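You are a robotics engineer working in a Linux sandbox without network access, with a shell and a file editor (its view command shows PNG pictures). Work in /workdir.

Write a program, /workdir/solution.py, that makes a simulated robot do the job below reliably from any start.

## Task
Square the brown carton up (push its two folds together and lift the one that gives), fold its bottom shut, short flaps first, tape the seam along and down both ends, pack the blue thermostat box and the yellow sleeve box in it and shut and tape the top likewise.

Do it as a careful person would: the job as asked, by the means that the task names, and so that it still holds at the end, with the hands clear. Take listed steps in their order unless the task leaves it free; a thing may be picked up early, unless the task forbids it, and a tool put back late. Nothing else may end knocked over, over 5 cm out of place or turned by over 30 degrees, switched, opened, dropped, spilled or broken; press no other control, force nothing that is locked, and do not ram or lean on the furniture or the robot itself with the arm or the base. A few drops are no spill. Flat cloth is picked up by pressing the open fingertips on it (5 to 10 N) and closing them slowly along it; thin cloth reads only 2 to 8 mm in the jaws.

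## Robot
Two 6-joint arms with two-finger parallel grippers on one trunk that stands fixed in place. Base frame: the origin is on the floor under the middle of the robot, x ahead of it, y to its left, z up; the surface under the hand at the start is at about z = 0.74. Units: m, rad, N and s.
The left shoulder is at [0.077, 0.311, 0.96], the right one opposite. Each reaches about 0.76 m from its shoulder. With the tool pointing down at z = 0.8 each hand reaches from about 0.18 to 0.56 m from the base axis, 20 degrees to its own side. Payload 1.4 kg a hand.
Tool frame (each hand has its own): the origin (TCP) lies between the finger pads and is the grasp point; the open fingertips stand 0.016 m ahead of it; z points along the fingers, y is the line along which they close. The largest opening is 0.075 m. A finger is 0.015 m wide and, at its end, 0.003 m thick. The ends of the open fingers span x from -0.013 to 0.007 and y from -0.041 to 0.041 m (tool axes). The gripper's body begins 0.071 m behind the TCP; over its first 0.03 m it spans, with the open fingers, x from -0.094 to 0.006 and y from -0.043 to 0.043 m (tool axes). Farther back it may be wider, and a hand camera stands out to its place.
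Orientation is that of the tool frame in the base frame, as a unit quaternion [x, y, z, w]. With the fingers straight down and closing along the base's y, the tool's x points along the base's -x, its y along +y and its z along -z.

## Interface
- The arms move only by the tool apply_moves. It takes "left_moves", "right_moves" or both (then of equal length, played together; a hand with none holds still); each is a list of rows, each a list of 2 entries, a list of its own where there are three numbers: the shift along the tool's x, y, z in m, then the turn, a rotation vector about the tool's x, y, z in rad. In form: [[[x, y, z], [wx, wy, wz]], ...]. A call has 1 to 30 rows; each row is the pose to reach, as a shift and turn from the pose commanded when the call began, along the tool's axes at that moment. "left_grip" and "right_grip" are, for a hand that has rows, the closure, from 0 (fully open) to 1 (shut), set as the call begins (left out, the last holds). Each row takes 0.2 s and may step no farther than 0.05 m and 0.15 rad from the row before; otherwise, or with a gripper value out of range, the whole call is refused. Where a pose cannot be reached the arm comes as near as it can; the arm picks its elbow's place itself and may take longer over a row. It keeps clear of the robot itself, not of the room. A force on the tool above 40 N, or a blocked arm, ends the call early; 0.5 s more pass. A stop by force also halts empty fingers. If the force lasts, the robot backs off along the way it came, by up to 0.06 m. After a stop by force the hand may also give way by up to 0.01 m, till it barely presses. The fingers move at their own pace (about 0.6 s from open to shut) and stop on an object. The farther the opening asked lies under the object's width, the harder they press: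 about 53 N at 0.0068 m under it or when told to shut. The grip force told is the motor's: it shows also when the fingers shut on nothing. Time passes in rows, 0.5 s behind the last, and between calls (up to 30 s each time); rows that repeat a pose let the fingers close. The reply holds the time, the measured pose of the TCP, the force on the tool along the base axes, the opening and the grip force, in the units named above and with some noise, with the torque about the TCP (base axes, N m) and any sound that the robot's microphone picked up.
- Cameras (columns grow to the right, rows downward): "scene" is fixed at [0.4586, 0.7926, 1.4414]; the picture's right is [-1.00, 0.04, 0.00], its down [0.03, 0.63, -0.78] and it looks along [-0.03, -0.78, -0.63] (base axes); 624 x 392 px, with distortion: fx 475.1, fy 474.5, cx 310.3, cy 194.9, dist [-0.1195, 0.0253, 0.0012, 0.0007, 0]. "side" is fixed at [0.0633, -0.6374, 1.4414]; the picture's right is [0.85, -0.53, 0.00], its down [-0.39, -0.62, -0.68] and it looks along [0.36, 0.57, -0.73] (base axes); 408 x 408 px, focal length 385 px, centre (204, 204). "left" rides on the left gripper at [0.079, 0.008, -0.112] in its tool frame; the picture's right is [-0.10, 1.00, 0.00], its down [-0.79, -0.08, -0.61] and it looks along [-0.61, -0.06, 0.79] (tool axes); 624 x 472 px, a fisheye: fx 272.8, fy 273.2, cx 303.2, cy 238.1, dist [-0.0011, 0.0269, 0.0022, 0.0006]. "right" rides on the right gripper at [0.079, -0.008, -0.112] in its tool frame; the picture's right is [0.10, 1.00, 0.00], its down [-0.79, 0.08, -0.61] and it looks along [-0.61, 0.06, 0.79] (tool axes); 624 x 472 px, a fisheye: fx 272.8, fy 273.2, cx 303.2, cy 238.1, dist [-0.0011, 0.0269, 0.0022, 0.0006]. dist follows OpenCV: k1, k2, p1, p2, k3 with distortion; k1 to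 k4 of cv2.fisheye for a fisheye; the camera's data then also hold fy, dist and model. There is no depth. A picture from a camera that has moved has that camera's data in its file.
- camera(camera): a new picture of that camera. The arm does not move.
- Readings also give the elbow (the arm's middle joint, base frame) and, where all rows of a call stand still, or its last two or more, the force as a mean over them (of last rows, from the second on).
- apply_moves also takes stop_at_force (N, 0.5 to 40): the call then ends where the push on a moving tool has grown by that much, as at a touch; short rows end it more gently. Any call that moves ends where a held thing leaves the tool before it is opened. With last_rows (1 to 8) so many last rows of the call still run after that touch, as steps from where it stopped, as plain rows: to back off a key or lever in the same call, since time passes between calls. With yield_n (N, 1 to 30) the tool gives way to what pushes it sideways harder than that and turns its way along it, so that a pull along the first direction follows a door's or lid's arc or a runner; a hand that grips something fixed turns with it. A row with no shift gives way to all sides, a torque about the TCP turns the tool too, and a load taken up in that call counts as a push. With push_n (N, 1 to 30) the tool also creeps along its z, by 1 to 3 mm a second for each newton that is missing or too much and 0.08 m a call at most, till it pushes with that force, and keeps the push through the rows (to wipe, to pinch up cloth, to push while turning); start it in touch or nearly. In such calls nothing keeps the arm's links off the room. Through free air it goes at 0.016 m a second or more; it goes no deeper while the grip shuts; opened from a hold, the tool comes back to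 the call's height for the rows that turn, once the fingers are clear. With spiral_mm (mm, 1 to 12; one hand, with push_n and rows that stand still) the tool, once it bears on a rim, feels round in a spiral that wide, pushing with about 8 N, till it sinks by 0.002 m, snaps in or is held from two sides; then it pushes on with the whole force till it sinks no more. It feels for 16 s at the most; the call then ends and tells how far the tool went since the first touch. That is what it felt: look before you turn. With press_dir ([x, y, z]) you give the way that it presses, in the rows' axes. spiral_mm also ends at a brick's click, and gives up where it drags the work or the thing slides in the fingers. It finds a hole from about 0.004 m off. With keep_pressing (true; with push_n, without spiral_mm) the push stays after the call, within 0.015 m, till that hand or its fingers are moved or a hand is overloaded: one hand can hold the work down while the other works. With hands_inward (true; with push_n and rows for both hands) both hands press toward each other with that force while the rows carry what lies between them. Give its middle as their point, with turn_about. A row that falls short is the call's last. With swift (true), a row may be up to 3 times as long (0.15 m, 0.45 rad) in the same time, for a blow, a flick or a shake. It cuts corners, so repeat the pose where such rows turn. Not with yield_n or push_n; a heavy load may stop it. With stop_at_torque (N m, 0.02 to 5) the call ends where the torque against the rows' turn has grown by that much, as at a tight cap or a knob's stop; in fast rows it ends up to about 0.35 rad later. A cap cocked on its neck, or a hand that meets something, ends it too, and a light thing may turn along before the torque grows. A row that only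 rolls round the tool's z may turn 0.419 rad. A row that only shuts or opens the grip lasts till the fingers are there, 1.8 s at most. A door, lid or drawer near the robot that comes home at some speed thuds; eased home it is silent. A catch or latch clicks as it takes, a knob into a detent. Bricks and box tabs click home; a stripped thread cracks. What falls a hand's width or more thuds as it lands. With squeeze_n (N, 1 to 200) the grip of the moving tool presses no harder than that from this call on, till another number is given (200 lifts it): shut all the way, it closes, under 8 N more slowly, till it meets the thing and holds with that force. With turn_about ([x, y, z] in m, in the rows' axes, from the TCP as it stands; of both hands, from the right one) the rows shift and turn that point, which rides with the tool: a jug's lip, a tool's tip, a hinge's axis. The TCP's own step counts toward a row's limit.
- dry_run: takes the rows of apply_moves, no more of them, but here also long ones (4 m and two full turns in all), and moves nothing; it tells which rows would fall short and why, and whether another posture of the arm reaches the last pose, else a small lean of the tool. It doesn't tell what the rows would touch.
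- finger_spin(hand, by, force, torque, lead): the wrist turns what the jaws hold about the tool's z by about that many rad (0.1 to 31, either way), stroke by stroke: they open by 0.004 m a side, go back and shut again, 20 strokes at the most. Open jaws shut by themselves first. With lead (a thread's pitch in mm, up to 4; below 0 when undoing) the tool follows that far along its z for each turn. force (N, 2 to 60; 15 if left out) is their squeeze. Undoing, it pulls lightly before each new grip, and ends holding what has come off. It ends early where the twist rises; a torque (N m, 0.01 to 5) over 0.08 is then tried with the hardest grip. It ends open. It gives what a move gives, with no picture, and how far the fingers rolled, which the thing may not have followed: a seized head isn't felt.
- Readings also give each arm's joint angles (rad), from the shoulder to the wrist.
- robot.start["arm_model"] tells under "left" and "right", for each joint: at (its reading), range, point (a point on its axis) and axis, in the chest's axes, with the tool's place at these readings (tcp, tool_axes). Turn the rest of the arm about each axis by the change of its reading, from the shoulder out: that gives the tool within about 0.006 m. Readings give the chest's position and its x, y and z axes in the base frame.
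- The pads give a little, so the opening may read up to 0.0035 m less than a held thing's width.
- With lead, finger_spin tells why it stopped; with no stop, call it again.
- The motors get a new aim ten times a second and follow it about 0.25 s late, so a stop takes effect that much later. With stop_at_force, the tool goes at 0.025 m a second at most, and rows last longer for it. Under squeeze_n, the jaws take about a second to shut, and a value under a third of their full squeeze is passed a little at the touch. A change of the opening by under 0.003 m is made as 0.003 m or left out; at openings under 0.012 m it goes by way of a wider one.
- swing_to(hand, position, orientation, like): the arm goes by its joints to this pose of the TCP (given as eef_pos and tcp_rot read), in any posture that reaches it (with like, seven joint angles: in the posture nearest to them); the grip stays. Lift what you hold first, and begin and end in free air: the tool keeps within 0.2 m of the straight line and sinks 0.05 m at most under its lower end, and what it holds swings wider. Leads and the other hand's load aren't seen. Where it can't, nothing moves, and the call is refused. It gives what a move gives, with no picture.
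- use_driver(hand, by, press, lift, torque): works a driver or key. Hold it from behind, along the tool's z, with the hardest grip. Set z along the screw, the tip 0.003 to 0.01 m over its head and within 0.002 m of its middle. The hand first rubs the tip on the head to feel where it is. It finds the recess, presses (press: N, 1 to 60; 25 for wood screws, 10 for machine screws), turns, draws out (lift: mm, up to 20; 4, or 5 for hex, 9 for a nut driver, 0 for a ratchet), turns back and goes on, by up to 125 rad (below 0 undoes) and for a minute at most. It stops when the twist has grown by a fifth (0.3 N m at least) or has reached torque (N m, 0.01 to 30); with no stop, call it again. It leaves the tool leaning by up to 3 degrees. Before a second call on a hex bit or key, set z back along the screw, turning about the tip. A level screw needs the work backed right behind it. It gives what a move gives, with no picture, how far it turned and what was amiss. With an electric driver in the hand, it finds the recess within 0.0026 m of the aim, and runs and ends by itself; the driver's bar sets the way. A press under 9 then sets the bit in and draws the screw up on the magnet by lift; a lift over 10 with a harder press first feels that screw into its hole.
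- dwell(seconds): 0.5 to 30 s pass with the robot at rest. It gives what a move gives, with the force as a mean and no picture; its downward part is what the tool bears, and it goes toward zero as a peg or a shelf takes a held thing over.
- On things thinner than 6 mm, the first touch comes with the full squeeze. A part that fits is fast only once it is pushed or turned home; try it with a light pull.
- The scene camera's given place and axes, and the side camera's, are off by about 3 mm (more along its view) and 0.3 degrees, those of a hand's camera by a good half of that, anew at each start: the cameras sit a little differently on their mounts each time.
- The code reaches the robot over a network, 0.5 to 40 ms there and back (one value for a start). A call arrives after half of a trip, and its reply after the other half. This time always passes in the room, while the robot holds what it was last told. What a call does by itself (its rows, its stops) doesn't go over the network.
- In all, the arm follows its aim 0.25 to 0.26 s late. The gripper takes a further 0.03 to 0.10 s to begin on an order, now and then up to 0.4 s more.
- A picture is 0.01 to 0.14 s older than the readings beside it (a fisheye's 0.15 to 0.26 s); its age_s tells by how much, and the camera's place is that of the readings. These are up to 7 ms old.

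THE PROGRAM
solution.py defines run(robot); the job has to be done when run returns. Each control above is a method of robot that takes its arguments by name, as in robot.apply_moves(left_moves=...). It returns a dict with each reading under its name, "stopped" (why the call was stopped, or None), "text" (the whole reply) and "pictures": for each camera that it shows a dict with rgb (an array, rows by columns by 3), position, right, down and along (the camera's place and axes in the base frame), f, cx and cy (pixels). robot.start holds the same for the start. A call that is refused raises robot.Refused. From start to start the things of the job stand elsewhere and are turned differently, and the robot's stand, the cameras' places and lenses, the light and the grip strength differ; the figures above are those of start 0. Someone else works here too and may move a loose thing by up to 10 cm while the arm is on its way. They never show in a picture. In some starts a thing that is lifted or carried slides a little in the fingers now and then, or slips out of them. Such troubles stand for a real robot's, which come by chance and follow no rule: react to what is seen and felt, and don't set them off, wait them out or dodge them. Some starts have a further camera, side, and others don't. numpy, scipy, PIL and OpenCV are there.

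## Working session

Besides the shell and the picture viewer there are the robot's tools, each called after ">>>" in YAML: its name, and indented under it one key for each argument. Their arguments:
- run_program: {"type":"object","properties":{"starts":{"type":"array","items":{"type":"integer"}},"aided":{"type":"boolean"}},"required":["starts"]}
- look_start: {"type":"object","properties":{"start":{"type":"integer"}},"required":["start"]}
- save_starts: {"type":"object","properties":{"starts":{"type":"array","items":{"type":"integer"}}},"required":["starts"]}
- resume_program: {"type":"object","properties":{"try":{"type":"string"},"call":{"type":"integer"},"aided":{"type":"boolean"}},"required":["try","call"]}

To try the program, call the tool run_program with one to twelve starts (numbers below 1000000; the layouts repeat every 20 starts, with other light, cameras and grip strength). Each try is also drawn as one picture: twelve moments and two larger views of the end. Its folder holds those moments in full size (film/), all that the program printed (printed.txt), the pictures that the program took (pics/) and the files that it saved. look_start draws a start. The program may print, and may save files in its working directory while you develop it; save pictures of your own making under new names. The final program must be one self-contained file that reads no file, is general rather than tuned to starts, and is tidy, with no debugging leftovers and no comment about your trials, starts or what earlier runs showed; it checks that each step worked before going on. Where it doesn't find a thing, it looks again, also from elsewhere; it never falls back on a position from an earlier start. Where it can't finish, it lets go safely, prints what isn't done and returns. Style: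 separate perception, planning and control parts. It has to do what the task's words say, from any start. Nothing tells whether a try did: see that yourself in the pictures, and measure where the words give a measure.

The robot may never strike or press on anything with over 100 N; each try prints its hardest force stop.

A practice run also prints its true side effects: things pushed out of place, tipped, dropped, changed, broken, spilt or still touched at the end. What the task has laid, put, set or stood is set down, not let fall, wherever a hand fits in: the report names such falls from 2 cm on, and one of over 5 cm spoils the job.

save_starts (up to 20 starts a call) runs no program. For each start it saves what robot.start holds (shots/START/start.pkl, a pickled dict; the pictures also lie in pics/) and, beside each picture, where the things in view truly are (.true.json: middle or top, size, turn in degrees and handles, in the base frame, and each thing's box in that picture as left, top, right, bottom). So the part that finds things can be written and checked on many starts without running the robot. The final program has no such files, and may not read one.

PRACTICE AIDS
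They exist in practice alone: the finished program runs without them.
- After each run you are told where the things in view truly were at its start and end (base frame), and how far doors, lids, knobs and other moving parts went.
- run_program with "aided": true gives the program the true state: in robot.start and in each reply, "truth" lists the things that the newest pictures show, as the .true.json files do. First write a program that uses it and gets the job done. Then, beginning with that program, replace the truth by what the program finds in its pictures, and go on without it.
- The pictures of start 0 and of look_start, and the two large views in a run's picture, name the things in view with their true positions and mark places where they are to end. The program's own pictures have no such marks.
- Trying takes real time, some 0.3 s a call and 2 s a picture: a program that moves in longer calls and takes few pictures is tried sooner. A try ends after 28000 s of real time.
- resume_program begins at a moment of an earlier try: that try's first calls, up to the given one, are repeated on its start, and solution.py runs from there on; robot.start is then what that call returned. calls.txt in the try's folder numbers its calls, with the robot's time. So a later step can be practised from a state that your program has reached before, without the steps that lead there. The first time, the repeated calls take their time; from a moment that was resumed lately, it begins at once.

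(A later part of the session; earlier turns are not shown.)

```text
truly, at the start (base frame, m): brown carton middle [0.445, -0.255, 0.742], turned -90.0 degrees; blue thermostat box middle [0.609, -0.119, 0.76], turned -86.0 degrees; brown carton inside top [0.4, -0.255, 0.818], turned -90.0 degrees; yellow sleeve box middle [0.482, 0.125, 0.76], turned -111.0 degrees; brown carton back bottom flap middle [0.356, -0.405, 0.751], turned to 0.0 degrees (shut 90.0, open 0.0); brown carton right bottom flap middle [0.36, -0.435, 0.744], turned to -0.0 degrees (shut 90.0, open 0.0); brown carton back wall middle [0.445, -0.405, 0.751], turned to 178.0 degrees (shut 90.0, open 0.0); brown carton front bottom flap middle [0.356, -0.255, 0.742], turned to 0.0 degrees (shut 90.0, open 0.0); brown carton left bottom flap middle [0.36, -0.225, 0.748], turned to 0.0 degrees (shut 90.0, open 0.0); brown carton right wall middle [0.445, -0.435, 0.744], turned to 2.0 degrees (shut 90.0, open 0.0); brown carton left wall middle [0.445, -0.225, 0.748], turned to 2.0 degrees (shut 90.0, open 0.0); brown carton back top flap middle [0.534, -0.405, 0.751], turned to 0.0 degrees (shut 90.0, open 0.0); brown carton right top flap middle [0.53, -0.435, 0.744], turned to -0.0 degrees (shut 90.0, open 0.0); brown carton front top flap middle [0.534, -0.255, 0.742], turned to 0.0 degrees (shut 90.0, open 0.0); brown carton left top flap middle [0.53, -0.225, 0.748], turned to 0.0 degrees (shut 90.0, open 0.0); red tape gun middle [0.484, -0.691, 0.769], turned 10.0 degrees
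truly, at the end (base frame, m): brown carton middle [0.452, -0.058, 0.792], turned -54.0 degrees; brown carton right top flap middle [0.43, -0.159, 0.839], turned to 90.0 degrees (shut 90.0, open 0.0); brown carton back wall middle [0.328, -0.148, 0.792], turned to 90.4 degrees (shut 90.0, open 0.0); brown carton back top flap middle [0.359, -0.126, 0.843], turned to 90.3 degrees (shut 90.0, open 0.0); brown carton right wall middle [0.452, -0.19, 0.792], turned to 89.6 degrees (shut 90.0, open 0.0); red tape gun middle [0.484, -0.693, 0.769], turned 10.0 degrees; brown carton back bottom flap middle [0.359, -0.126, 0.742], turned to 90.0 degrees (shut 90.0, open 0.0); brown carton front top flap middle [0.421, -0.08, 0.843], turned to 90.3 degrees (shut 90.0, open 0.0)
truly, parts that move: brown carton back bottom flap turns from 90 (shut) to 0 (open) degrees: 0 at the start, -23.4 to 90.3 on the way, 90 at the end; brown carton right bottom flap turns from 90 (shut) to 0 (open) degrees: -0 at the start, -1.5 to 98.7 on the way, 89.7 at the end; brown carton back wall turns from 90 (shut) to 0 (open) degrees: 178 at the start, 47.5 to 178 on the way, 90.4 at the end; brown carton front bottom flap turns from 90 (shut) to 0 (open) degrees: 0 at the start, -1.5 to 90.3 on the way, 90 at the end; brown carton left bottom flap turns from 90 (shut) to 0 (open) degrees: 0 at the start, 0 to 104 on the way, 89.7 at the end; brown carton right wall turns from 90 (shut) to 0 (open) degrees: 2 at the start, 2 to 132.5 on the way, 89.6 at the end; brown carton left wall turns from 90 (shut) to 0 (open) degrees: 2 at the start, 2 to 132.5 on the way, 89.6 at the end; brown carton back top flap turns from 90 (shut) to 0 (open) degrees: 0 at the start, -0.4 to 90.3 on the way,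 90.3 at the end

start 1138: the program ran to its end; ended at 848 s after 476 calls; force stops 0; side effects: none; picture: runs/092_start1138/film.png
truly, at the start (base frame, m): brown carton middle [0.295, -0.155, 0.742], turned -90.0 degrees; blue thermostat box middle [0.447, 0.05, 0.76], turned -2.0 degrees; brown carton inside top [0.25, -0.155, 0.818], turned -90.0 degrees; yellow sleeve box middle [0.309, 0.179, 0.76], turned -102.0 degrees; brown carton left wall middle [0.295, -0.125, 0.748], turned to 2.0 degrees (shut 90.0, open 0.0); brown carton left bottom flap middle [0.21, -0.125, 0.748], turned to 0.0 degrees (shut 90.0, open 0.0); brown carton left top flap middle [0.38, -0.125, 0.748], turned to 0.0 degrees (shut 90.0, open 0.0); brown carton front bottom flap middle [0.206, -0.155, 0.742], turned to 0.0 degrees (shut 90.0, open 0.0); brown carton front top flap middle [0.384, -0.155, 0.742], turned to 0.0 degrees (shut 90.0, open 0.0); brown carton back wall middle [0.295, -0.305, 0.751], turned to 178.0 degrees (shut 90.0, open 0.0); brown carton back bottom flap middle [0.206, -0.305, 0.751], turned to 0.0 degrees (shut 90.0, open 0.0); brown carton back top flap middle [0.384, -0.305, 0.751], turned to 0.0 degrees (shut 90.0, open 0.0); brown carton right wall middle [0.295, -0.335, 0.744], turned to 2.0 degrees (shut 90.0, open 0.0); brown carton right bottom flap middle [0.21, -0.335, 0.744], turned to -0.0 degrees (shut 90.0, open 0.0); brown carton right top flap middle [0.38, -0.335, 0.744], turned to -0.0 degrees (shut 90.0, open 0.0); leaflet middle [0.669, -0.25, 0.873], turned -90.0 degrees
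truly, at the end (base frame, m): brown carton middle [0.447, -0.082, 0.792], turned -55.0 degrees; red tape gun middle [0.331, -0.596, 0.769], turned 12.0 degrees; brown carton right top flap middle [0.425, -0.184, 0.839], turned to 89.9 degrees (shut 90.0, open 0.0); brown carton back top flap middle [0.354, -0.151, 0.843], turned to 90.2 degrees (shut 90.0, open 0.0); brown carton back wall middle [0.323, -0.173, 0.792], turned to 90.7 degrees (shut 90.0, open 0.0); brown carton right wall middle [0.447, -0.215, 0.792], turned to 89.3 degrees (shut 90.0, open 0.0); brown carton back bottom flap middle [0.354, -0.151, 0.742], turned to 90.0 degrees (shut 90.0, open 0.0); brown carton front top flap middle [0.416, -0.104, 0.843], turned to 90.3 degrees (shut 90.0, open 0.0); brown carton left top flap middle [0.346, -0.071, 0.839], turned to 89.9 degrees (shut 90.0, open 0.0)
truly, parts that move: brown carton left wall turns from 90 (shut) to 0 (open) degrees: 2 at the start, 2 to 131.8 on the way, 89.3 at the end; brown carton left bottom flap turns from 90 (shut) to 0 (open) degrees: 0 at the start, 0 to 101.7 on the way, 89.7 at the end; brown carton left top flap turns from 90 (shut) to 0 (open) degrees: 0 at the start, 0 to 98.4 on the way, 89.9 at the end; brown carton front bottom flap turns from 90 (shut) to 0 (open) degrees: 0 at the start, -1.5 to 90.2 on the way, 90 at the end; brown carton front top flap turns from 90 (shut) to 0 (open) degrees: 0 at the start, -16.5 to 90.3 on the way, 90.3 at the end; brown carton back wall turns from 90 (shut) to 0 (open) degrees: 178 at the start, 48.2 to 178 on the way, 90.7 at the end; brown carton back bottom flap turns from 90 (shut) to 0 (open) degrees: 0 at the start, -36.1 to 90.3 on the way, 90 at the end; brown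 carton back top flap turns from 90 (shut) to 0 (open) degrees: 0 at the start, -0.1 to 90.3 on the way, 90.2 at the end

start 1139: the program ran to its end; ended at 795 s after 444 calls; force stops 0; side effects: none; picture: runs/092_start1139/film.png
truly, at the start (base frame, m): brown carton middle [0.4, -0.152, 0.742], turned -87.0 degrees; blue thermostat box middle [0.406, 0.105, 0.76], turned -89.0 degrees; brown carton inside top [0.356, -0.154, 0.818], turned -87.0 degrees; yellow sleeve box middle [0.52, 0.207, 0.76], turned -124.0 degrees; brown carton left bottom flap middle [0.314, -0.127, 0.748], turned to 0.0 degrees (shut 90.0, open 0.0); brown carton front bottom flap middle [0.312, -0.157, 0.742], turned to 0.0 degrees (shut 90.0, open 0.0); brown carton left wall middle [0.399, -0.122, 0.748], turned to 2.0 degrees (shut 90.0, open 0.0); brown carton back bottom flap middle [0.32, -0.306, 0.751], turned to 0.0 degrees (shut 90.0, open 0.0); brown carton back wall middle [0.408, -0.302, 0.751], turned to 178.0 degrees (shut 90.0, open 0.0); brown carton left top flap middle [0.484, -0.118, 0.748], turned to 0.0 degrees (shut 90.0, open 0.0); brown carton right bottom flap middle [0.325, -0.336, 0.744], turned to -0.0 degrees (shut 90.0, open 0.0); brown carton front top flap middle [0.489, -0.147, 0.742], turned to 0.0 degrees (shut 90.0, open 0.0); brown carton right wall middle [0.41, -0.332, 0.744], turned to 2.0 degrees (shut 90.0, open 0.0); brown carton back top flap middle [0.497, -0.297, 0.751], turned to 0.0 degrees (shut 90.0, open 0.0)
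truly, at the end (base frame, m): brown carton middle [0.453, -0.055, 0.792], turned -53.0 degrees; red tape gun middle [0.513, -0.575, 0.769], turned 17.0 degrees; brown carton back wall middle [0.331, -0.148, 0.792], turned to 90.4 degrees (shut 90.0, open 0.0); brown carton right top flap middle [0.434, -0.156, 0.839], turned to 90.0 degrees (shut 90.0, open 0.0); brown carton back top flap middle [0.362, -0.125, 0.843], turned to 90.3 degrees (shut 90.0, open 0.0); brown carton right wall middle [0.457, -0.187, 0.792], turned to 89.6 degrees (shut 90.0, open 0.0); brown carton back bottom flap middle [0.362, -0.125, 0.742], turned to 90.0 degrees (shut 90.0, open 0.0); brown carton front top flap middle [0.423, -0.078, 0.843], turned to 90.3 degrees (shut 90.0, open 0.0)
truly, parts that move: brown carton left bottom flap turns from 90 (shut) to 0 (open) degrees: 0 at the start, 0 to 104.2 on the way, 89.7 at the end; brown carton front bottom flap turns from 90 (shut) to 0 (open) degrees: 0 at the start, -1.5 to 90.3 on the way, 90 at the end; brown carton left wall turns from 90 (shut) to 0 (open) degrees: 2 at the start, 2 to 131.2 on the way, 89.6 at the end; brown carton back bottom flap turns from 90 (shut) to 0 (open) degrees: 0 at the start, -23.1 to 90.3 on the way, 90 at the end; brown carton back wall turns from 90 (shut) to 0 (open) degrees: 178 at the start, 48.8 to 178 on the way, 90.4 at the end; brown carton left top flap turns from 90 (shut) to 0 (open) degrees: 0 at the start, -1.1 to 97.8 on the way, 90 at the end; brown carton right bottom flap turns from 90 (shut) to 0 (open) degrees: -0 at the start, -1.5 to 98.3 on the way, 89.7 at the end; brown carton front top flap turns from 90 (shut) to 0 (open) degrees: 0 at the start, -20.4 to 90.3 on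 the way, 90.3 at the end

start 1142: the program ran to its end; ended at 800 s after 438 calls; force stops 0; side effects: none; picture: runs/092_start1142/film.png
truly, at the start (base frame, m): brown carton middle [0.476, -0.274, 0.742], turned -94.0 degrees; blue thermostat box middle [0.399, -0.067, 0.76], turned 34.0 degrees; brown carton inside top [0.432, -0.271, 0.818], turned -94.0 degrees; yellow sleeve box middle [0.58, 0.017, 0.76], turned 80.0 degrees; brown carton left bottom flap middle [0.393, -0.239, 0.748], turned to 0.0 degrees (shut 90.0, open 0.0); brown carton front bottom flap middle [0.387, -0.268, 0.742], turned to 0.0 degrees (shut 90.0, open 0.0); brown carton back bottom flap middle [0.378, -0.418, 0.751], turned to 0.0 degrees (shut 90.0, open 0.0); brown carton left wall middle [0.478, -0.244, 0.748], turned to 2.0 degrees (shut 90.0, open 0.0); brown carton right bottom flap middle [0.38, -0.448, 0.744], turned to -0.0 degrees (shut 90.0, open 0.0); brown carton back wall middle [0.466, -0.424, 0.751], turned to 178.0 degrees (shut 90.0, open 0.0); brown carton right wall middle [0.465, -0.454, 0.744], turned to 2.0 degrees (shut 90.0, open 0.0); brown carton left top flap middle [0.563, -0.249, 0.748], turned to 0.0 degrees (shut 90.0, open 0.0); brown carton front top flap middle [0.565, -0.28, 0.742], turned to 0.0 degrees (shut 90.0, open 0.0); brown carton back top flap middle [0.555, -0.429, 0.751], turned to 0.0 degrees (shut 90.0, open 0.0); brown carton right top flap middle [0.549, -0.459, 0.744], turned to -0.0 degrees (shut 90.0, open 0.0)
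truly, at the end (base frame, m): brown carton middle [0.453, -0.08, 0.792], turned -57.0 degrees; brown carton right top flap middle [0.426, -0.18, 0.839], turned to 90.0 degrees (shut 90.0, open 0.0); brown carton back top flap middle [0.357, -0.144, 0.843], turned to 90.3 degrees (shut 90.0, open 0.0); brown carton back wall middle [0.325, -0.165, 0.792], turned to 90.4 degrees (shut 90.0, open 0.0); brown carton right wall middle [0.447, -0.212, 0.792], turned to 89.6 degrees (shut 90.0, open 0.0); red tape gun middle [0.492, -0.682, 0.769], turned 14.0 degrees; brown carton front top flap middle [0.421, -0.101, 0.843], turned to 90.3 degrees (shut 90.0, open 0.0); brown carton left top flap middle [0.351, -0.065, 0.839], turned to 90.0 degrees (shut 90.0, open 0.0)
truly, parts that move: brown carton left bottom flap turns from 90 (shut) to 0 (open) degrees: 0 at the start, 0 to 104.8 on the way, 89.7 at the end; brown carton front bottom flap turns from 90 (shut) to 0 (open) degrees: 0 at the start, -1.5 to 90.3 on the way, 90 at the end; brown carton back bottom flap turns from 90 (shut) to 0 (open) degrees: 0 at the start, -23.5 to 90.3 on the way, 90 at the end; brown carton left wall turns from 90 (shut) to 0 (open) degrees: 2 at the start, 2 to 132.8 on the way, 89.6 at the end; brown carton right bottom flap turns from 90 (shut) to 0 (open) degrees: -0 at the start, -1.5 to 99.8 on the way, 89.7 at the end; brown carton back wall turns from 90 (shut) to 0 (open) degrees: 178 at the start, 47.2 to 178 on the way, 90.4 at the end; brown carton right wall turns from 90 (shut) to 0 (open) degrees: 2 at the start, 2 to 132.8 on the way, 89.6 at the end; brown carton left top flap turns from 90 (shut) to 0 (open) degrees: 0 at the start, -1.4 to 98.1 on the way,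 90 at the end

start 1149: the program ran to its end; ended at 792 s after 446 calls; force stops 0; side effects: none; picture: runs/092_start1149/film.png
truly, at the start (base frame, m): blue thermostat box middle [0.429, 0.009, 0.76], turned -180.0 degrees; brown carton inside top [0.4, -0.155, 0.818], turned -90.0 degrees; yellow sleeve box middle [0.477, 0.167, 0.76], turned 83.0 degrees; brown carton back bottom flap middle [0.356, -0.305, 0.751], turned to 0.0 degrees (shut 90.0, open 0.0); brown carton back wall middle [0.445, -0.305, 0.751], turned to 178.0 degrees (shut 90.0, open 0.0); red tape gun middle [0.484, -0.591, 0.769], turned 10.0 degrees; brown carton back top flap middle [0.534, -0.305, 0.751], turned to 0.0 degrees (shut 90.0, open 0.0); brown carton front bottom flap middle [0.356, -0.155, 0.742], turned to 0.0 degrees (shut 90.0, open 0.0); brown carton left bottom flap middle [0.36, -0.125, 0.748], turned to 0.0 degrees (shut 90.0, open 0.0)
truly, at the end (base frame, m): brown carton middle [0.452, -0.057, 0.792], turned -54.0 degrees; red tape gun middle [0.484, -0.593, 0.769], turned 10.0 degrees; brown carton right top flap middle [0.43, -0.158, 0.839], turned to 89.8 degrees (shut 90.0, open 0.0); brown carton back wall middle [0.328, -0.147, 0.792], turned to 90.5 degrees (shut 90.0, open 0.0); brown carton back top flap middle [0.359, -0.125, 0.843], turned to 90.1 degrees (shut 90.0, open 0.0); brown carton right wall middle [0.453, -0.189, 0.792], turned to 89.5 degrees (shut 90.0, open 0.0); brown carton back bottom flap middle [0.359, -0.125, 0.742], turned to 90.0 degrees (shut 90.0, open 0.0); brown carton front top flap middle [0.421, -0.079, 0.843], turned to 90.1 degrees (shut 90.0, open 0.0)
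truly, parts that move: brown carton back bottom flap turns from 90 (shut) to 0 (open) degrees: 0 at the start, -22.5 to 90.3 on the way, 90 at the end; brown carton back wall turns from 90 (shut) to 0 (open) degrees: 178 at the start, 49.2 to 178 on the way, 90.5 at the end; brown carton back top flap turns from 90 (shut) to 0 (open) degrees: 0 at the start, -0.5 to 90.1 on the way, 90.1 at the end; brown carton front bottom flap turns from 90 (shut) to 0 (open) degrees: 0 at the start, -1.5 to 90.3 on the way, 90 at the end; brown carton left bottom flap turns from 90 (shut) to 0 (open) degrees: 0 at the start, 0 to 100.4 on the way, 89.7 at the end; brown carton left wall turns from 90 (shut) to 0 (open) degrees: 2 at the start, 2 to 130.8 on the way, 89.5 at the end; brown carton front top flap turns from 90 (shut) to 0 (open) degrees: 0 at the start, -18.5 to 90.1 on the way, 90.1 at the end; brown carton left top flap turns from 90 (shut) to 0 (open) degrees: 0 at the start, -1.4 to 98 on the way, 89.8 at the end
```

```bash
cd /workdir; dev/sm 092; for r in runs/092*; do echo -n "${r##*start}: half $(grep -c ' half ' $r/log.txt) lack "; grep '@@' $r/log.txt | awk '{printf "%.1f ", $3}'; echo; done; dev/tp runs/092*; python3 -c "
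from PIL import Image; print(Image.open('v/a.png').size)"
```

```text
start1130:
 s3 [59] TEXT ["stopped in row 7 (left hand): the force on the tool changed by as much as was asked
 s3 [59] !! retry a move stopped: stopped in row 7 (left hand): the force on the tool changed by as much as was asked
 s14 [428] TEXT ['stopped in row 30 (right hand): the held thing left the tool
 s14 [428] !! retry a move stopped: stopped in row 30 (right hand): the held thing left the tool
start1131:
start1132:
 s9 [261] !! retry the tape does not stick all along
start1133:
 s9 [274] !! retry the tape does not catch on the carton
 s11 [403] TEXT ['stopped in row 6 (left hand): the held thing left the tool
 s11 [403] !! retry a move stopped: stopped in row 6 (left hand): the held thing left the tool
start1134:
start1135:
start1136:
 s11 [322] !! retry the yellow sleeve box is not between the fingers
start1137:
start1138:
 s9 [209] TEXT ['stopped in row 4 (right hand): the held thing left the tool
 s9 [209] !! retry a move stopped: stopped in row 4 (right hand): the held thing left the tool
start1139:
start1142:
start1149:
1130: half 1 lack 0.4 
1131: half 1 lack 1.2 
1132: half 1 lack -2.5 1.5 0.2 
1133: half 2 lack -7.4 4.4 3.5 -8.4 1.6 -0.8 
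1134: half 1 lack 0.4 
1135: half 1 lack 0.2 
1136: half 1 lack -0.9 
1137: half 1 lack 1.2 
1138: half 1 lack 1.3 1.1 
1139: half 1 lack -0.1 
1142: half 1 lack -0.6 
1149: half 1 lack 1.0 
runs/092_start1130 [285, 291, 459]
runs/092_start1131 [275, 446]
runs/092_start1132 [274, 280, 289, 295, 353, 526]
runs/092_start1133 [365, 555]
runs/092_start1134 [273, 442]
runs/092_start1135 [273, 445]
runs/092_start1136 [283, 465]
runs/092_start1137 [312, 481]
runs/092_start1138 [292, 298, 467, 473]
runs/092_start1139 [273, 444]
runs/092_start1142 [277, 446, 452]
runs/092_start1149 [274, 446]
(1380, 2280)
```

View /workdir/v/a.png

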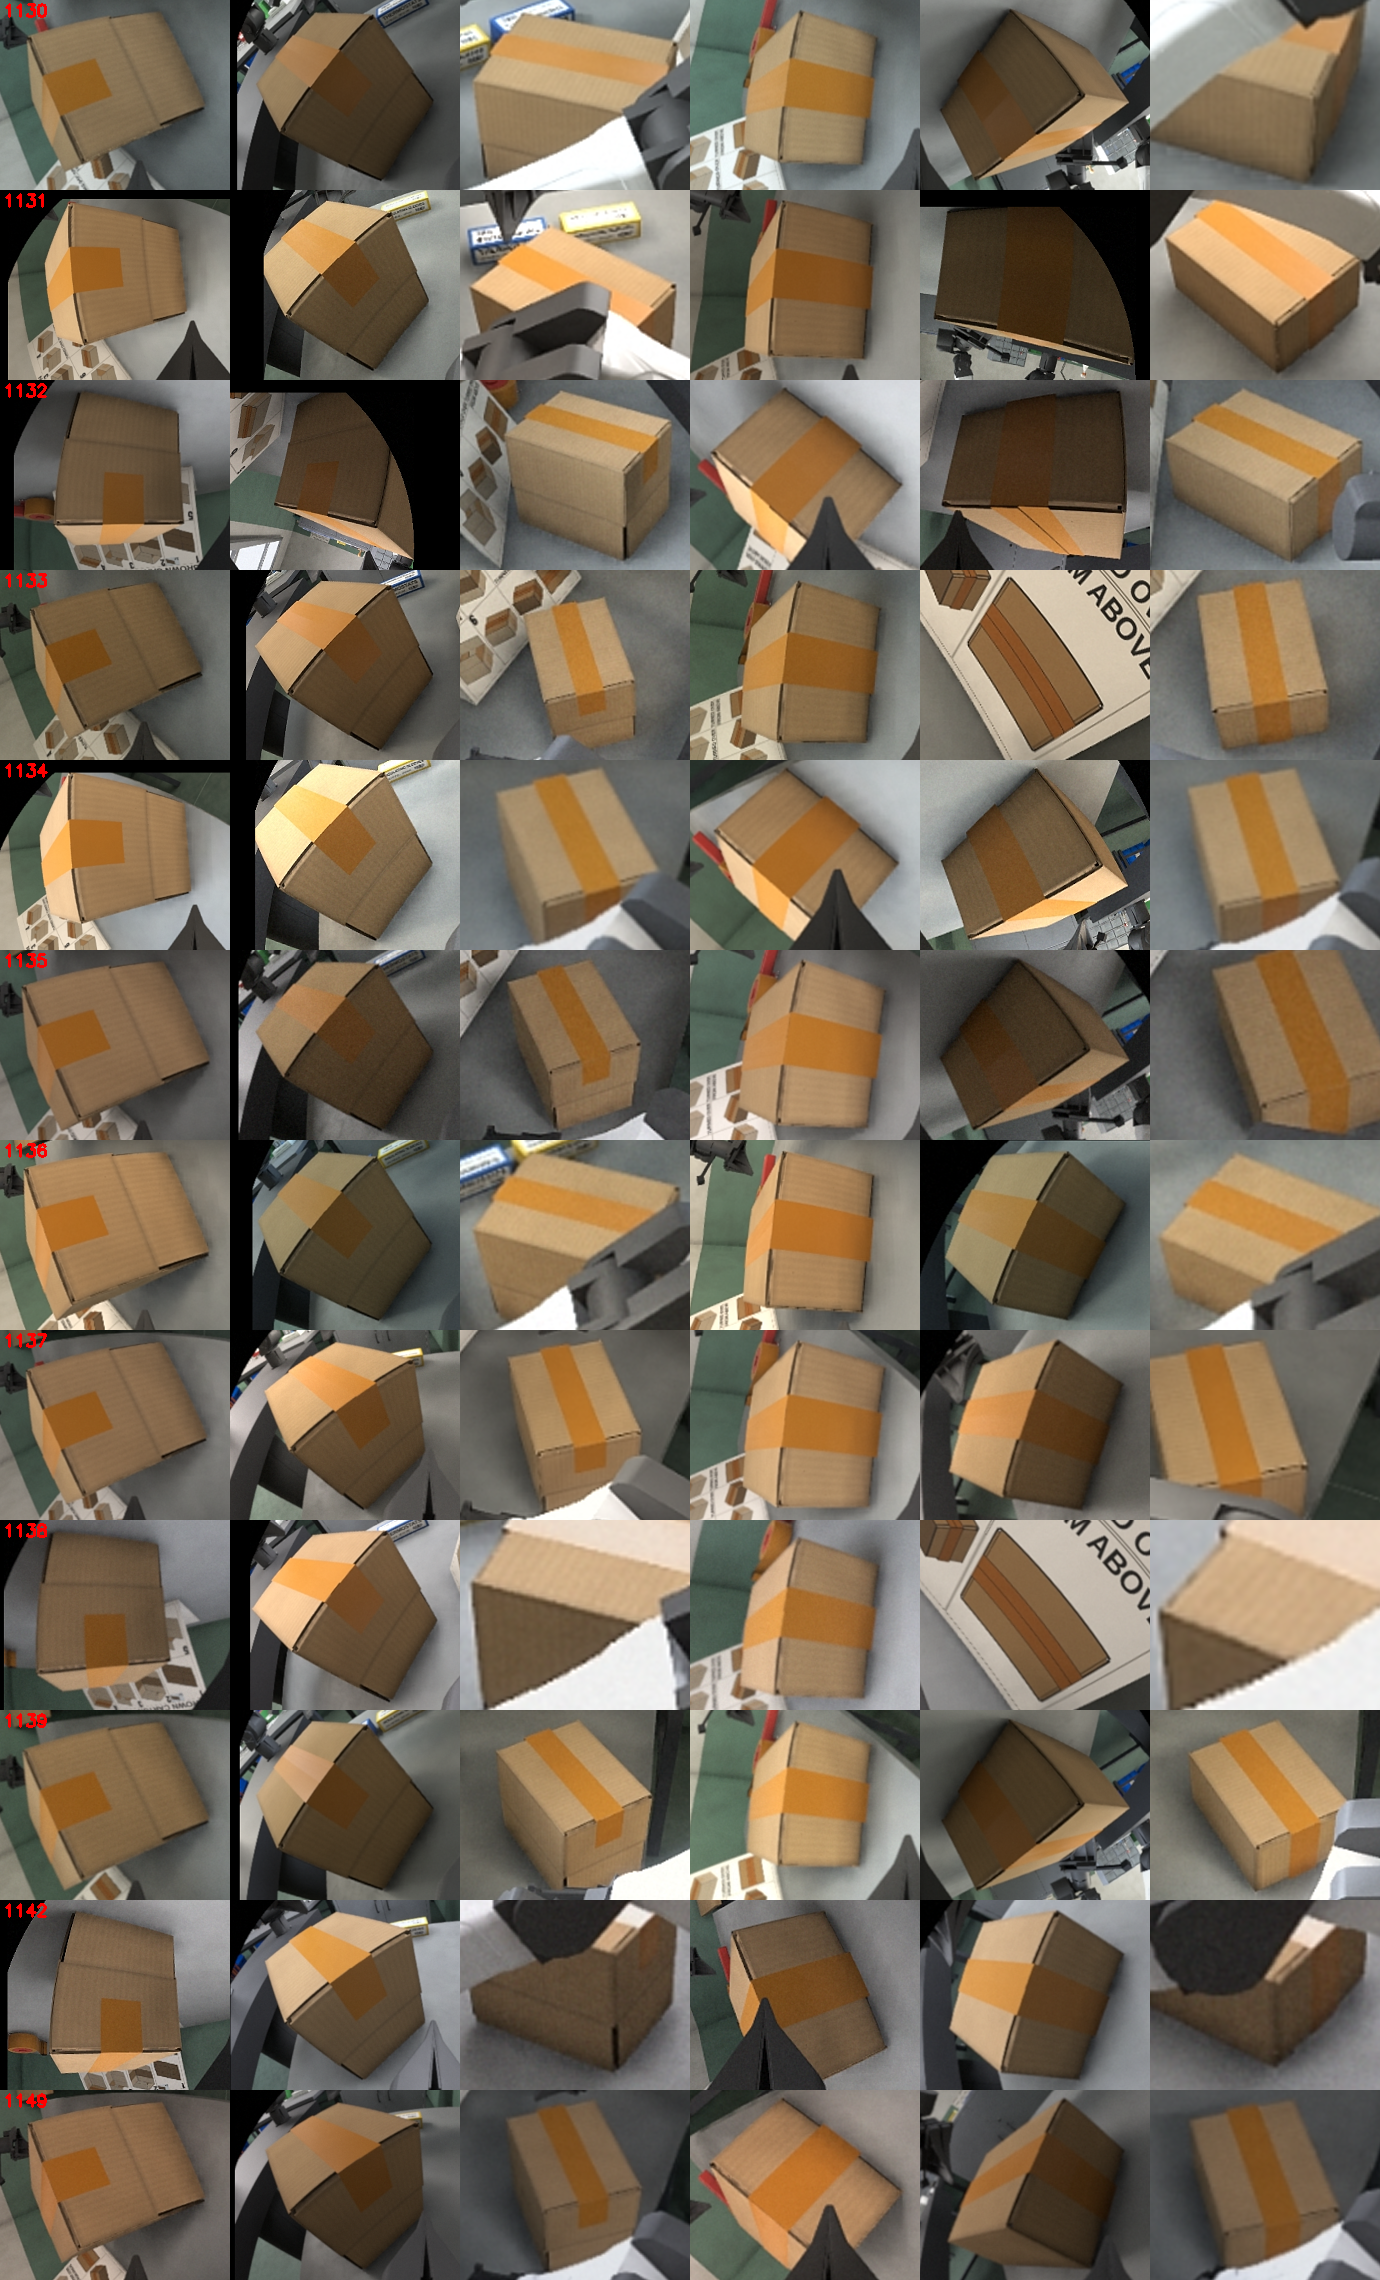

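```bash
cd /workdir && grep -H "^tape" runs/092*/log.txt | sed 's/.*start//; s/log.txt//; s/ \+/ /g'; N=60 W=175 dev/lq 092_start1132 250 300 'roller|^T|^#|!!|TEXT|^held|^styles'
```

```text
1130/:tape [ 53. 44. 38. 84. 88. 89. -inf 31. 39. 46. 47. 46. 44. 43. 66. 64. 65.]
1130/:tape [53. 44. 38. 84. 88. 89. 67. 62. 65. 66. 68. 69. 71. 73. 74. 75. 78.]
1130/:tape [30. 23. 40. 87. 85. 80. 78. 77. 77. 77. 75. 73. 73. 71. 71. 72. 69.]
1131/:tape [58. 61. 61. 92. 90. 91. 73. 73. 76. 80. 82. 83. 82. 81. 81. 81. 72.]
1131/:tape [67. 63. 53. 90. 90. 79. 80. 82. 83. 82. 81. 81. 81. 82. 82. 80. 73.]
1132/:tape [43. 58. 62. 87. 86. 93. 79. 26. 0. 1. 1. 63. 80. 80. 80. 78. 75.]
1132/:tape [43. 57. 59. 87. 86. 92. 79. 58. 2. 1. 1. 66. 80. 80. 80. 78. 74.]
1132/:tape [43. 58. 61. 86. 87. 81. 80. 27. 1. 0. 0. 61. 81. 80. 81. 77. 75.]
1132/:tape [43. 58. 62. 87. 87. 82. 79. 57. 1. 0. 0. 65. 81. 80. 81. 78. 75.]
1132/:tape [44. 38. 34. 75. 73. 71. 84. 82. 81. 81. 80. 81. 79. 79. 78. 76. 73.]
1132/:tape [45. 34. 34. 70. 68. 59. 80. 79. 78. 80. 80. 78. 79. 79. 77. 79. 75.]
1133/:tape [53. 44. 39. 96. 95. 93. 79. 76. 77. 78. 77. 80. 77. 76. 76. 76. 76.]
1133/:tape [52. 52. 57. 85. 80. 74. 77. 79. 75. 78. 76. 76. 76. 75. 74. 76. 75.]
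1134/:tape [64. 63. 66. 88. 89. 88. 87. 88. 87. 85. 87. 87. 85. 87. 86. 86. 80.]
1134/:tape [58. 55. 53. 86. 85. 77. 88. 85. 84. 82. 83. 81. 81. 83. 81. 82. 77.]
1135/:tape [44. 47. 42. 88. 90. 91. 85. 81. 84. 83. 87. 84. 86. 87. 87. 86. 84.]
1135/:tape [ 24. 26. 61. 87. 87. 100. 86. 85. 83. 81. 80. 82. 83. 86. 86. 82. 85.]
1136/:tape [57. 56. 57. 90. 92. 92. 77. 76. 77. 77. 79. 81. 82. 79. 79. 82. 83.]
1136/:tape [52. 50. 57. 85. 84. 77. 79. 77. 79. 79. 80. 81. 81. 81. 81. 81. 84.]
1137/:tape [59. 63. 69. 90. 92. 94. 83. 82. 82. 82. 84. 83. 84. 84. 84. 85. 81.]
1137/:tape [53. 55. 64. 87. 86. 80. 85. 83. 83. 83. 83. 83. 84. 85. 85. 85. 90.]
1138/:tape [ 50. 45. 35. 81. 80. 77. 65. 6. 7. -1. -26. -23. -9. -12. -12. -12. -10.]
1138/:tape [50. 45. 36. 82. 80. 78. 79. 77. 79. 79. 79. 81. 77. 76. 76. 75. 73.]
1138/:tape [ 40. 41. 44. 80. 74. 69. 62. 61. -inf -inf -inf -inf -29. -22. -19. -11. -13.]
1138/:tape [40. 41. 44. 80. 74. 69. 81. 79. 80. 78. 79. 79. 79. 79. 79. 77. 79.]
1139/:tape [67. 61. 57. 88. 92. 98. 79. 79. 79. 81. 81. 82. 82. 82. 81. 83. 82.]
1139/:tape [37. 35. 52. 86. 86. 80. 82. 78. 78. 78. 76. 80. 79. 79. 81. 82. 82.]
1142/:tape [60. 62. 65. 85. 84. 80. 69. 68. 70. 72. 74. 74. 70. 67. 65. 63. 60.]
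1142/:tape [ 48. 44. 45. 88. 84. 76. 70. 71. 72. 74. 73. 71. 69. 65. 16. -inf -inf]
1142/:tape [48. 44. 45. 89. 84. 73. 87. 79. 78. 78. 81. 78. 78. 78. 79. 78. 80.]
1149/:tape [63. 66. 67. 89. 89. 95. 78. 83. 81. 83. 82. 83. 83. 82. 84. 82. 85.]
1149/:tape [42. 46. 62. 83. 85. 82. 77. 83. 82. 82. 82. 81. 83. 84. 82. 83. 82.]
# [251] fit40 tape g q=.97 x=.461 y=-.585 yaw=35 sd2.4 err [ 2. -0. 0.] yaw .5 tilt 0 handle [ 2. -0. 0.]
# [258] fit41 carton q=.84 x=.394 y=-.103 yaw=40 sway=2 sd2.2 n[1 0 2] f[ 1 1 -3] l[ 1 0 -1] r[ 0 0 -1] | bbf=90 fbf=90 lbf=90 lw=90 rbf=90
# [264] fit42 carton q=.88 x=.394 y=-.103 yaw=40 sway=1 sd1.4 n[0 0 1] f[ 0 1 -2] l[ 0 1 -1] r[-1 0 -1] | bbf=90 fbf=90 lbf=90 lw=90 rbf=90
!! retry the tape does not stick all along
# [273] fit43 carton q=.85 x=.395 y=-.103 yaw=40 sway=1 sd2.1 n[ 1 -1 1] f[ 1 0 -2] l[ 2 0 -1] r[ 0 -1 -1] | bbf=90 fbf=90 lbf=90 lw=90 rbf=90
# [279] fit44 carton q=.88 x=.394 y=-.103 yaw=40 sway=1 sd1.4 n[0 0 1] f[ 0 1 -2] l[ 0 0 -1] r[-1 -1 -1] | bbf=90 fbf=90 lbf=90 lw=90 rbf=90
# [281] fit45 tape g q=.88 x=.480 y=-.582 yaw=30 sd15.3 
# [285] fit46 tape g q=.93 x=.462 y=-.583 yaw=35 sd2.7 err [3. 2. 0.] yaw .6 tilt 0 handle [3. 2. 0.]
styles .023 -160 -154
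# [289] fit47 carton q=.78 x=.395 y=-.103 yaw=40 sway=-0 sd2.8 n[ 0 -1 -1] f[0 0 0] l[ 0 -1 -1] r[-1 -2 -1] | bbf=90 fbf=90 lbf=90 lw=90 rbf=90
styles .022 -160 -154
held [-.017 .002 -.005]
# [293] fit48 carton q=.61 x=.382 y=-.115 yaw=40 sway=4 sd2.6 n[ 1 -2 5] f[ 0 0 -5] l[ 0 0 -1] r[ 0 -1 -1] | bbf=90 fbf=90 ftf=11 lbf=90 lw=90 rbf=90
# [297] fit49 tape g q=.95 x=.462 y=-.585 yaw=34 sd2.3 err [ 3. -0. 0.] yaw .5 tilt 0 handle [ 3. -0. 0.]
```

```bash
cd /workdir && N=60 W=150 dev/lq 092_start1132 205 246 'roller|fit.*(carton|pitch)|!!|TEXT|^held|^styles'; echo; N=60 W=150 dev/lq 092_start1133 255 275 'roller|fit.*(carton|pitch)|!!|TEXT|^held|^styles|^T|^ \[27'; sed -n '/^END\|^WAITING/,/^def plan_holding/p' src/e_ways.py; grep -n "^END\|DEPTH =\|DEPTH," src/e_ways.py | head -3
```

```text
styles .024 -157 -142
# [210] fit35 carton q=.76 x=.395 y=-.097 yaw=38 near=39 far=39 sway=0 wall=90 sd2.6 n[ 1 -1 0] f[ 0 -1 -1] l[ 1 -1 -1] r[ 0 -1 -1] | bbf=39 fbf=39 lb
styles .023 -157 -146
held [-.011 -.002 -.006]
# [214] fit36 carton q=.77 x=.392 y=-.097 yaw=38 sway=3 sd2.4 n[1 1 3] f[ 0 2 -4] l[ 1 2 -1] r[ 1 2 -1] | bbf=90 btf=6 fbf=90 lbf=90 lw=90 rbf=90
# [224] fit38 tape g q=1.00 x=.058 y=-.017 z=.050 yaw=-0 pitch=-17 roll=180 sd3.0 err [ 4. -0. -6.] yaw -27.2 tilt 97 handle [12. 4. -6.]
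 roller [ 8. -148. -41.] tilt [-1.4 -5.3 2. ] carton [-1. -1. 0.]
 TEXT ['heard: rip']
 roller [ 9. -123. -42.] tilt [-1.4 -5.3 2. ] carton [-1. -1. 0.]
 TEXT ['heard: rip']
 roller [ 9. -120. 3.] tilt [-1.4 -5.3 2. ] carton [-1. -1. 0.]
 TEXT ['heard: rip']
 roller [ 9. 6. 15.] tilt [ .1 -5.2 .5] carton [-1. -1. 0.]
 TEXT ['heard: snap, rip']
 TEXT ['heard: rip, rip, rip']
 roller [ 8. 92. 15.] tilt [-2.7 -2.5 4.2] carton [ 1. -1. 1.]
 TEXT ['heard: rip, rip']
 roller [ 12. 118. -44.] tilt [-1.9 -2.7 4.6] carton [ 1. -1. 1.]
 TEXT ['heard: snap']
 roller [ 12. 118. -46.] tilt [-2. -4.1 3.6] carton [ 4. -6. 1.]
# [245] fit39 tape g q=.98 x=.058 y=-.017 z=.052 yaw=-0 pitch=-18 roll=180 sd2.9 err [ 6. 2. -0.] yaw .8 tilt 5 handle [ 6. 2. -7.]

# [255] fit42 carton q=.86 x=.402 y=-.108 yaw=38 near=39 far=39 sway=1 wall=90 sd2.7 n[0 2 0] f[ 1 0 -1] l[ 2 2 -1] r[-1 0 -1] | bbf=40 fbf=40 lbf=86 
styles .021 -157 -142
held [-.01 -.001 -.006]
# [259] fit43 carton q=.69 x=.397 y=-.092 yaw=39 sway=-1 sd2.7 n[-6 17 -1] f[-5 18 0] l[-5 17 -1] r[-7 17 -1] | bbf=90 btf=7 fbf=90 lbf=90 lw=90 rbf=9
# [269] fit45 tape g q=1.00 x=.059 y=-.017 z=.047 yaw=-0 pitch=-15 roll=180 sd2.5 err [ 1. 2. -5.] yaw -25.2 tilt 98 handle [11. 6. -4.]
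 [270] t=430 r [ .479 -.208 1.082] e[ -7. 0. -21.] 5.9d F[ 3. -0. -2.] w.022
T [271] (-.1456, -.05, 10, 0, 0) [.343, -.157, .866] -51.0 90 bbf=90 fbf=90 lbf=90 lw=90 rbf=90 rw=90
 roller [ 11. -150. -41.] tilt [-1.3 -6.1 2.3] carton [ -6. -18. 1.]
 [272] t=434 r [ .465 -.188 1.081] e[ 15. -23. -4.] 9.8d F[ 3. -3. -1.] w.022
T [273] (-.1206, -.05, 10, 5, 0) [.343, -.157, .866] -51.0 90 bbf=90 fbf=90 lbf=90 lw=90 rbf=90 rw=90
 roller [ 10. -139. -41.] tilt [-4.2 -5.6 2.1] carton [ -6. -18. 1.]
 [274] t=437 r [ .465 -.186 1.127] e[ 15. -21. -3.] 9.1d F[ 3. -6. -4.] w.022
T [275] (-.1206, -.005, 10, 5, 0) [.343, -.157, .866] -51.0 90 bbf=90 fbf=90 lbf=90 lw=90 rbf=90 rw=90
 roller [ 14. -136. 6.] tilt [-4.1 -6.4 2.4] carton [ -6. -18. 1.]
!! retry the tape does not catch on the carton
END, TOP, DEPTH = LENGTH / 2 + CARD + 0.012, CARD / 2 + 0.012, 0.05
WAITING = (-END - 0.04, 0.02, 10, 0, 0)
ONTO_FIRST_END = [(-END - 0.025, -DEPTH, 10, 0, 0), (-END, -DEPTH, 10, 0, 0),
                  (-END, -DEPTH, 10, 5, 0)]
UP_FIRST_END = [(-END, -0.005, 10, 5, 0)]
FIRST_HALF = [(-END, 0.01, 10, 3, 0), (-0.113, 0.024, 10, 2, 0), (-0.097, 0.024, 10, 0, 0),
              (-0.092, TOP, 10, 1, 4), (-0.04, TOP, 0, 1, 4), (0, TOP, -5, 1, 4)]
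SECOND_HALF = [(0.04, TOP, 15, 0, 4), (0.095, TOP, 49, 0, 4), (0.105, TOP, 49, 0, 3),
               (0.117, TOP, 49, 0, 0), (END + 0.005, 0.006, 49, 0, 0),
               (END + 0.003, -0.013, 49, 0, 0), (END, -0.014, 49, -5, 0), (END, -DEPTH, 49, -5, 0)]
CUTTING = [(END, -DEPTH, 31, -4, 0)]
LEAVING = [(END + 0.02, -0.04, 27, 0, 0), (END + 0.025, 0, 12, 0, 0), (END + 0.02, 0.04, 3, 0, 0)]
NOSE_DOWN = np.array([[0, 0, -1.0], [0, -1, 0], [-1, 0, 0]])


def roller_way(carton, held, path):
    """The right hand's poses that take the roller of the gun it holds along a path."""
    rim, way = carton.rim, []
    for y, z, lean, along, down in path:
        R, roller = rim.R @ rx(-lean) @ NOSE_DOWN, rim @ [-0.003, y, z]
        pose = Pose(roller - R @ ROLLER, R) @ held.base.inv()
        way.append(Press(pose, rim.R @ [0, along, -down], roller))
    return way


def holding(carton, azimuth, height, force=0.0):
    """The left fingers' sloping edge across the seam, ahead of the roller."""
    R, point = carton.rim.R @ frame(heading(azimuth, 56), Z), carton.rim @ [0, 0.06, height]
    return Press(Pose(point - R @ (BAR_TIP + BAR_HEEL) / 2, R), -force * Z, point)


def keeping(carton, azimuth, height, force=0.0):
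    """The left fingertip on the far flap, beside the roller's path."""
    R = carton.rim.R @ frame(heading(azimuth, 47), Z)
    return pressing(carton.rim @ [0.056, 0.072, height], R, -force * Z)


def taping_styles(cell, carton):
    """How easy it is to tape a carton, and the best styles of holding and of keeping it."""
    held = Gun(origin=Pose()).at(WORKING_GRASP.inv())
    rooms = {"left": cell.room("left", ["carton"], 0.0, alone=True),
             "right": cell.room("right", ["carton"], 0.022, held, alone=True)}
    first = roller_way(carton, held, [WAITING, ONTO_FIRST_END[0], FIRST_HALF[-2]])
    last = roller_way(carton, held, [*SECOND_HALF[:2], SECOND_HALF[4], SECOND_HALF[-1], *LEAVING])
    hold = max((ease(rooms, {"right": first, "left": [holding(carton, style, height)
                                                      for height in (0.075, 0, 0)]}), style)
               for style in range(-163, -145, 3))
    keep = max((ease(rooms, {"right": last, "left": [keeping(carton, style, 0)]}), style)
               for style in range(-154, -133, 4))
    return min(hold[0], keep[0]), hold[1], keep[1]


def taping_place(cell, pitch):
    carton = cell.things["carton"].but(near=CREASED, far=CREASED)
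    rooms = cell.rooms("carton")

    def there(spot):
        return drawn_back(cell, carton.at(on_table(*spot)), 0.01)

    def rate(spot):
        leaving = [flap_grip(there(spot), "left", CREASED, pitch, back=back) for back in (0, 0.06)]
        return min(taping_styles(cell, there(spot))[0], ease(rooms, {"left": leaving}))

    spots = product((0.395, 0.41), (-0.1, -0.08, -0.12, -0.14), (39, 42, 36, 33, 30))
    return there(choose(spots, rate, "tape the carton", 0.019, -0.012)).base


def plan_holding(cell, carton):
481:END, TOP, DEPTH = LENGTH / 2 + CARD + 0.012, CARD / 2 + 0.012, 0.05
483:ONTO_FIRST_END = [(-END - 0.025, -DEPTH, 10, 0, 0), (-END, -DEPTH, 10, 0, 0),
484:                  (-END, -DEPTH, 10, 5, 0)]
```

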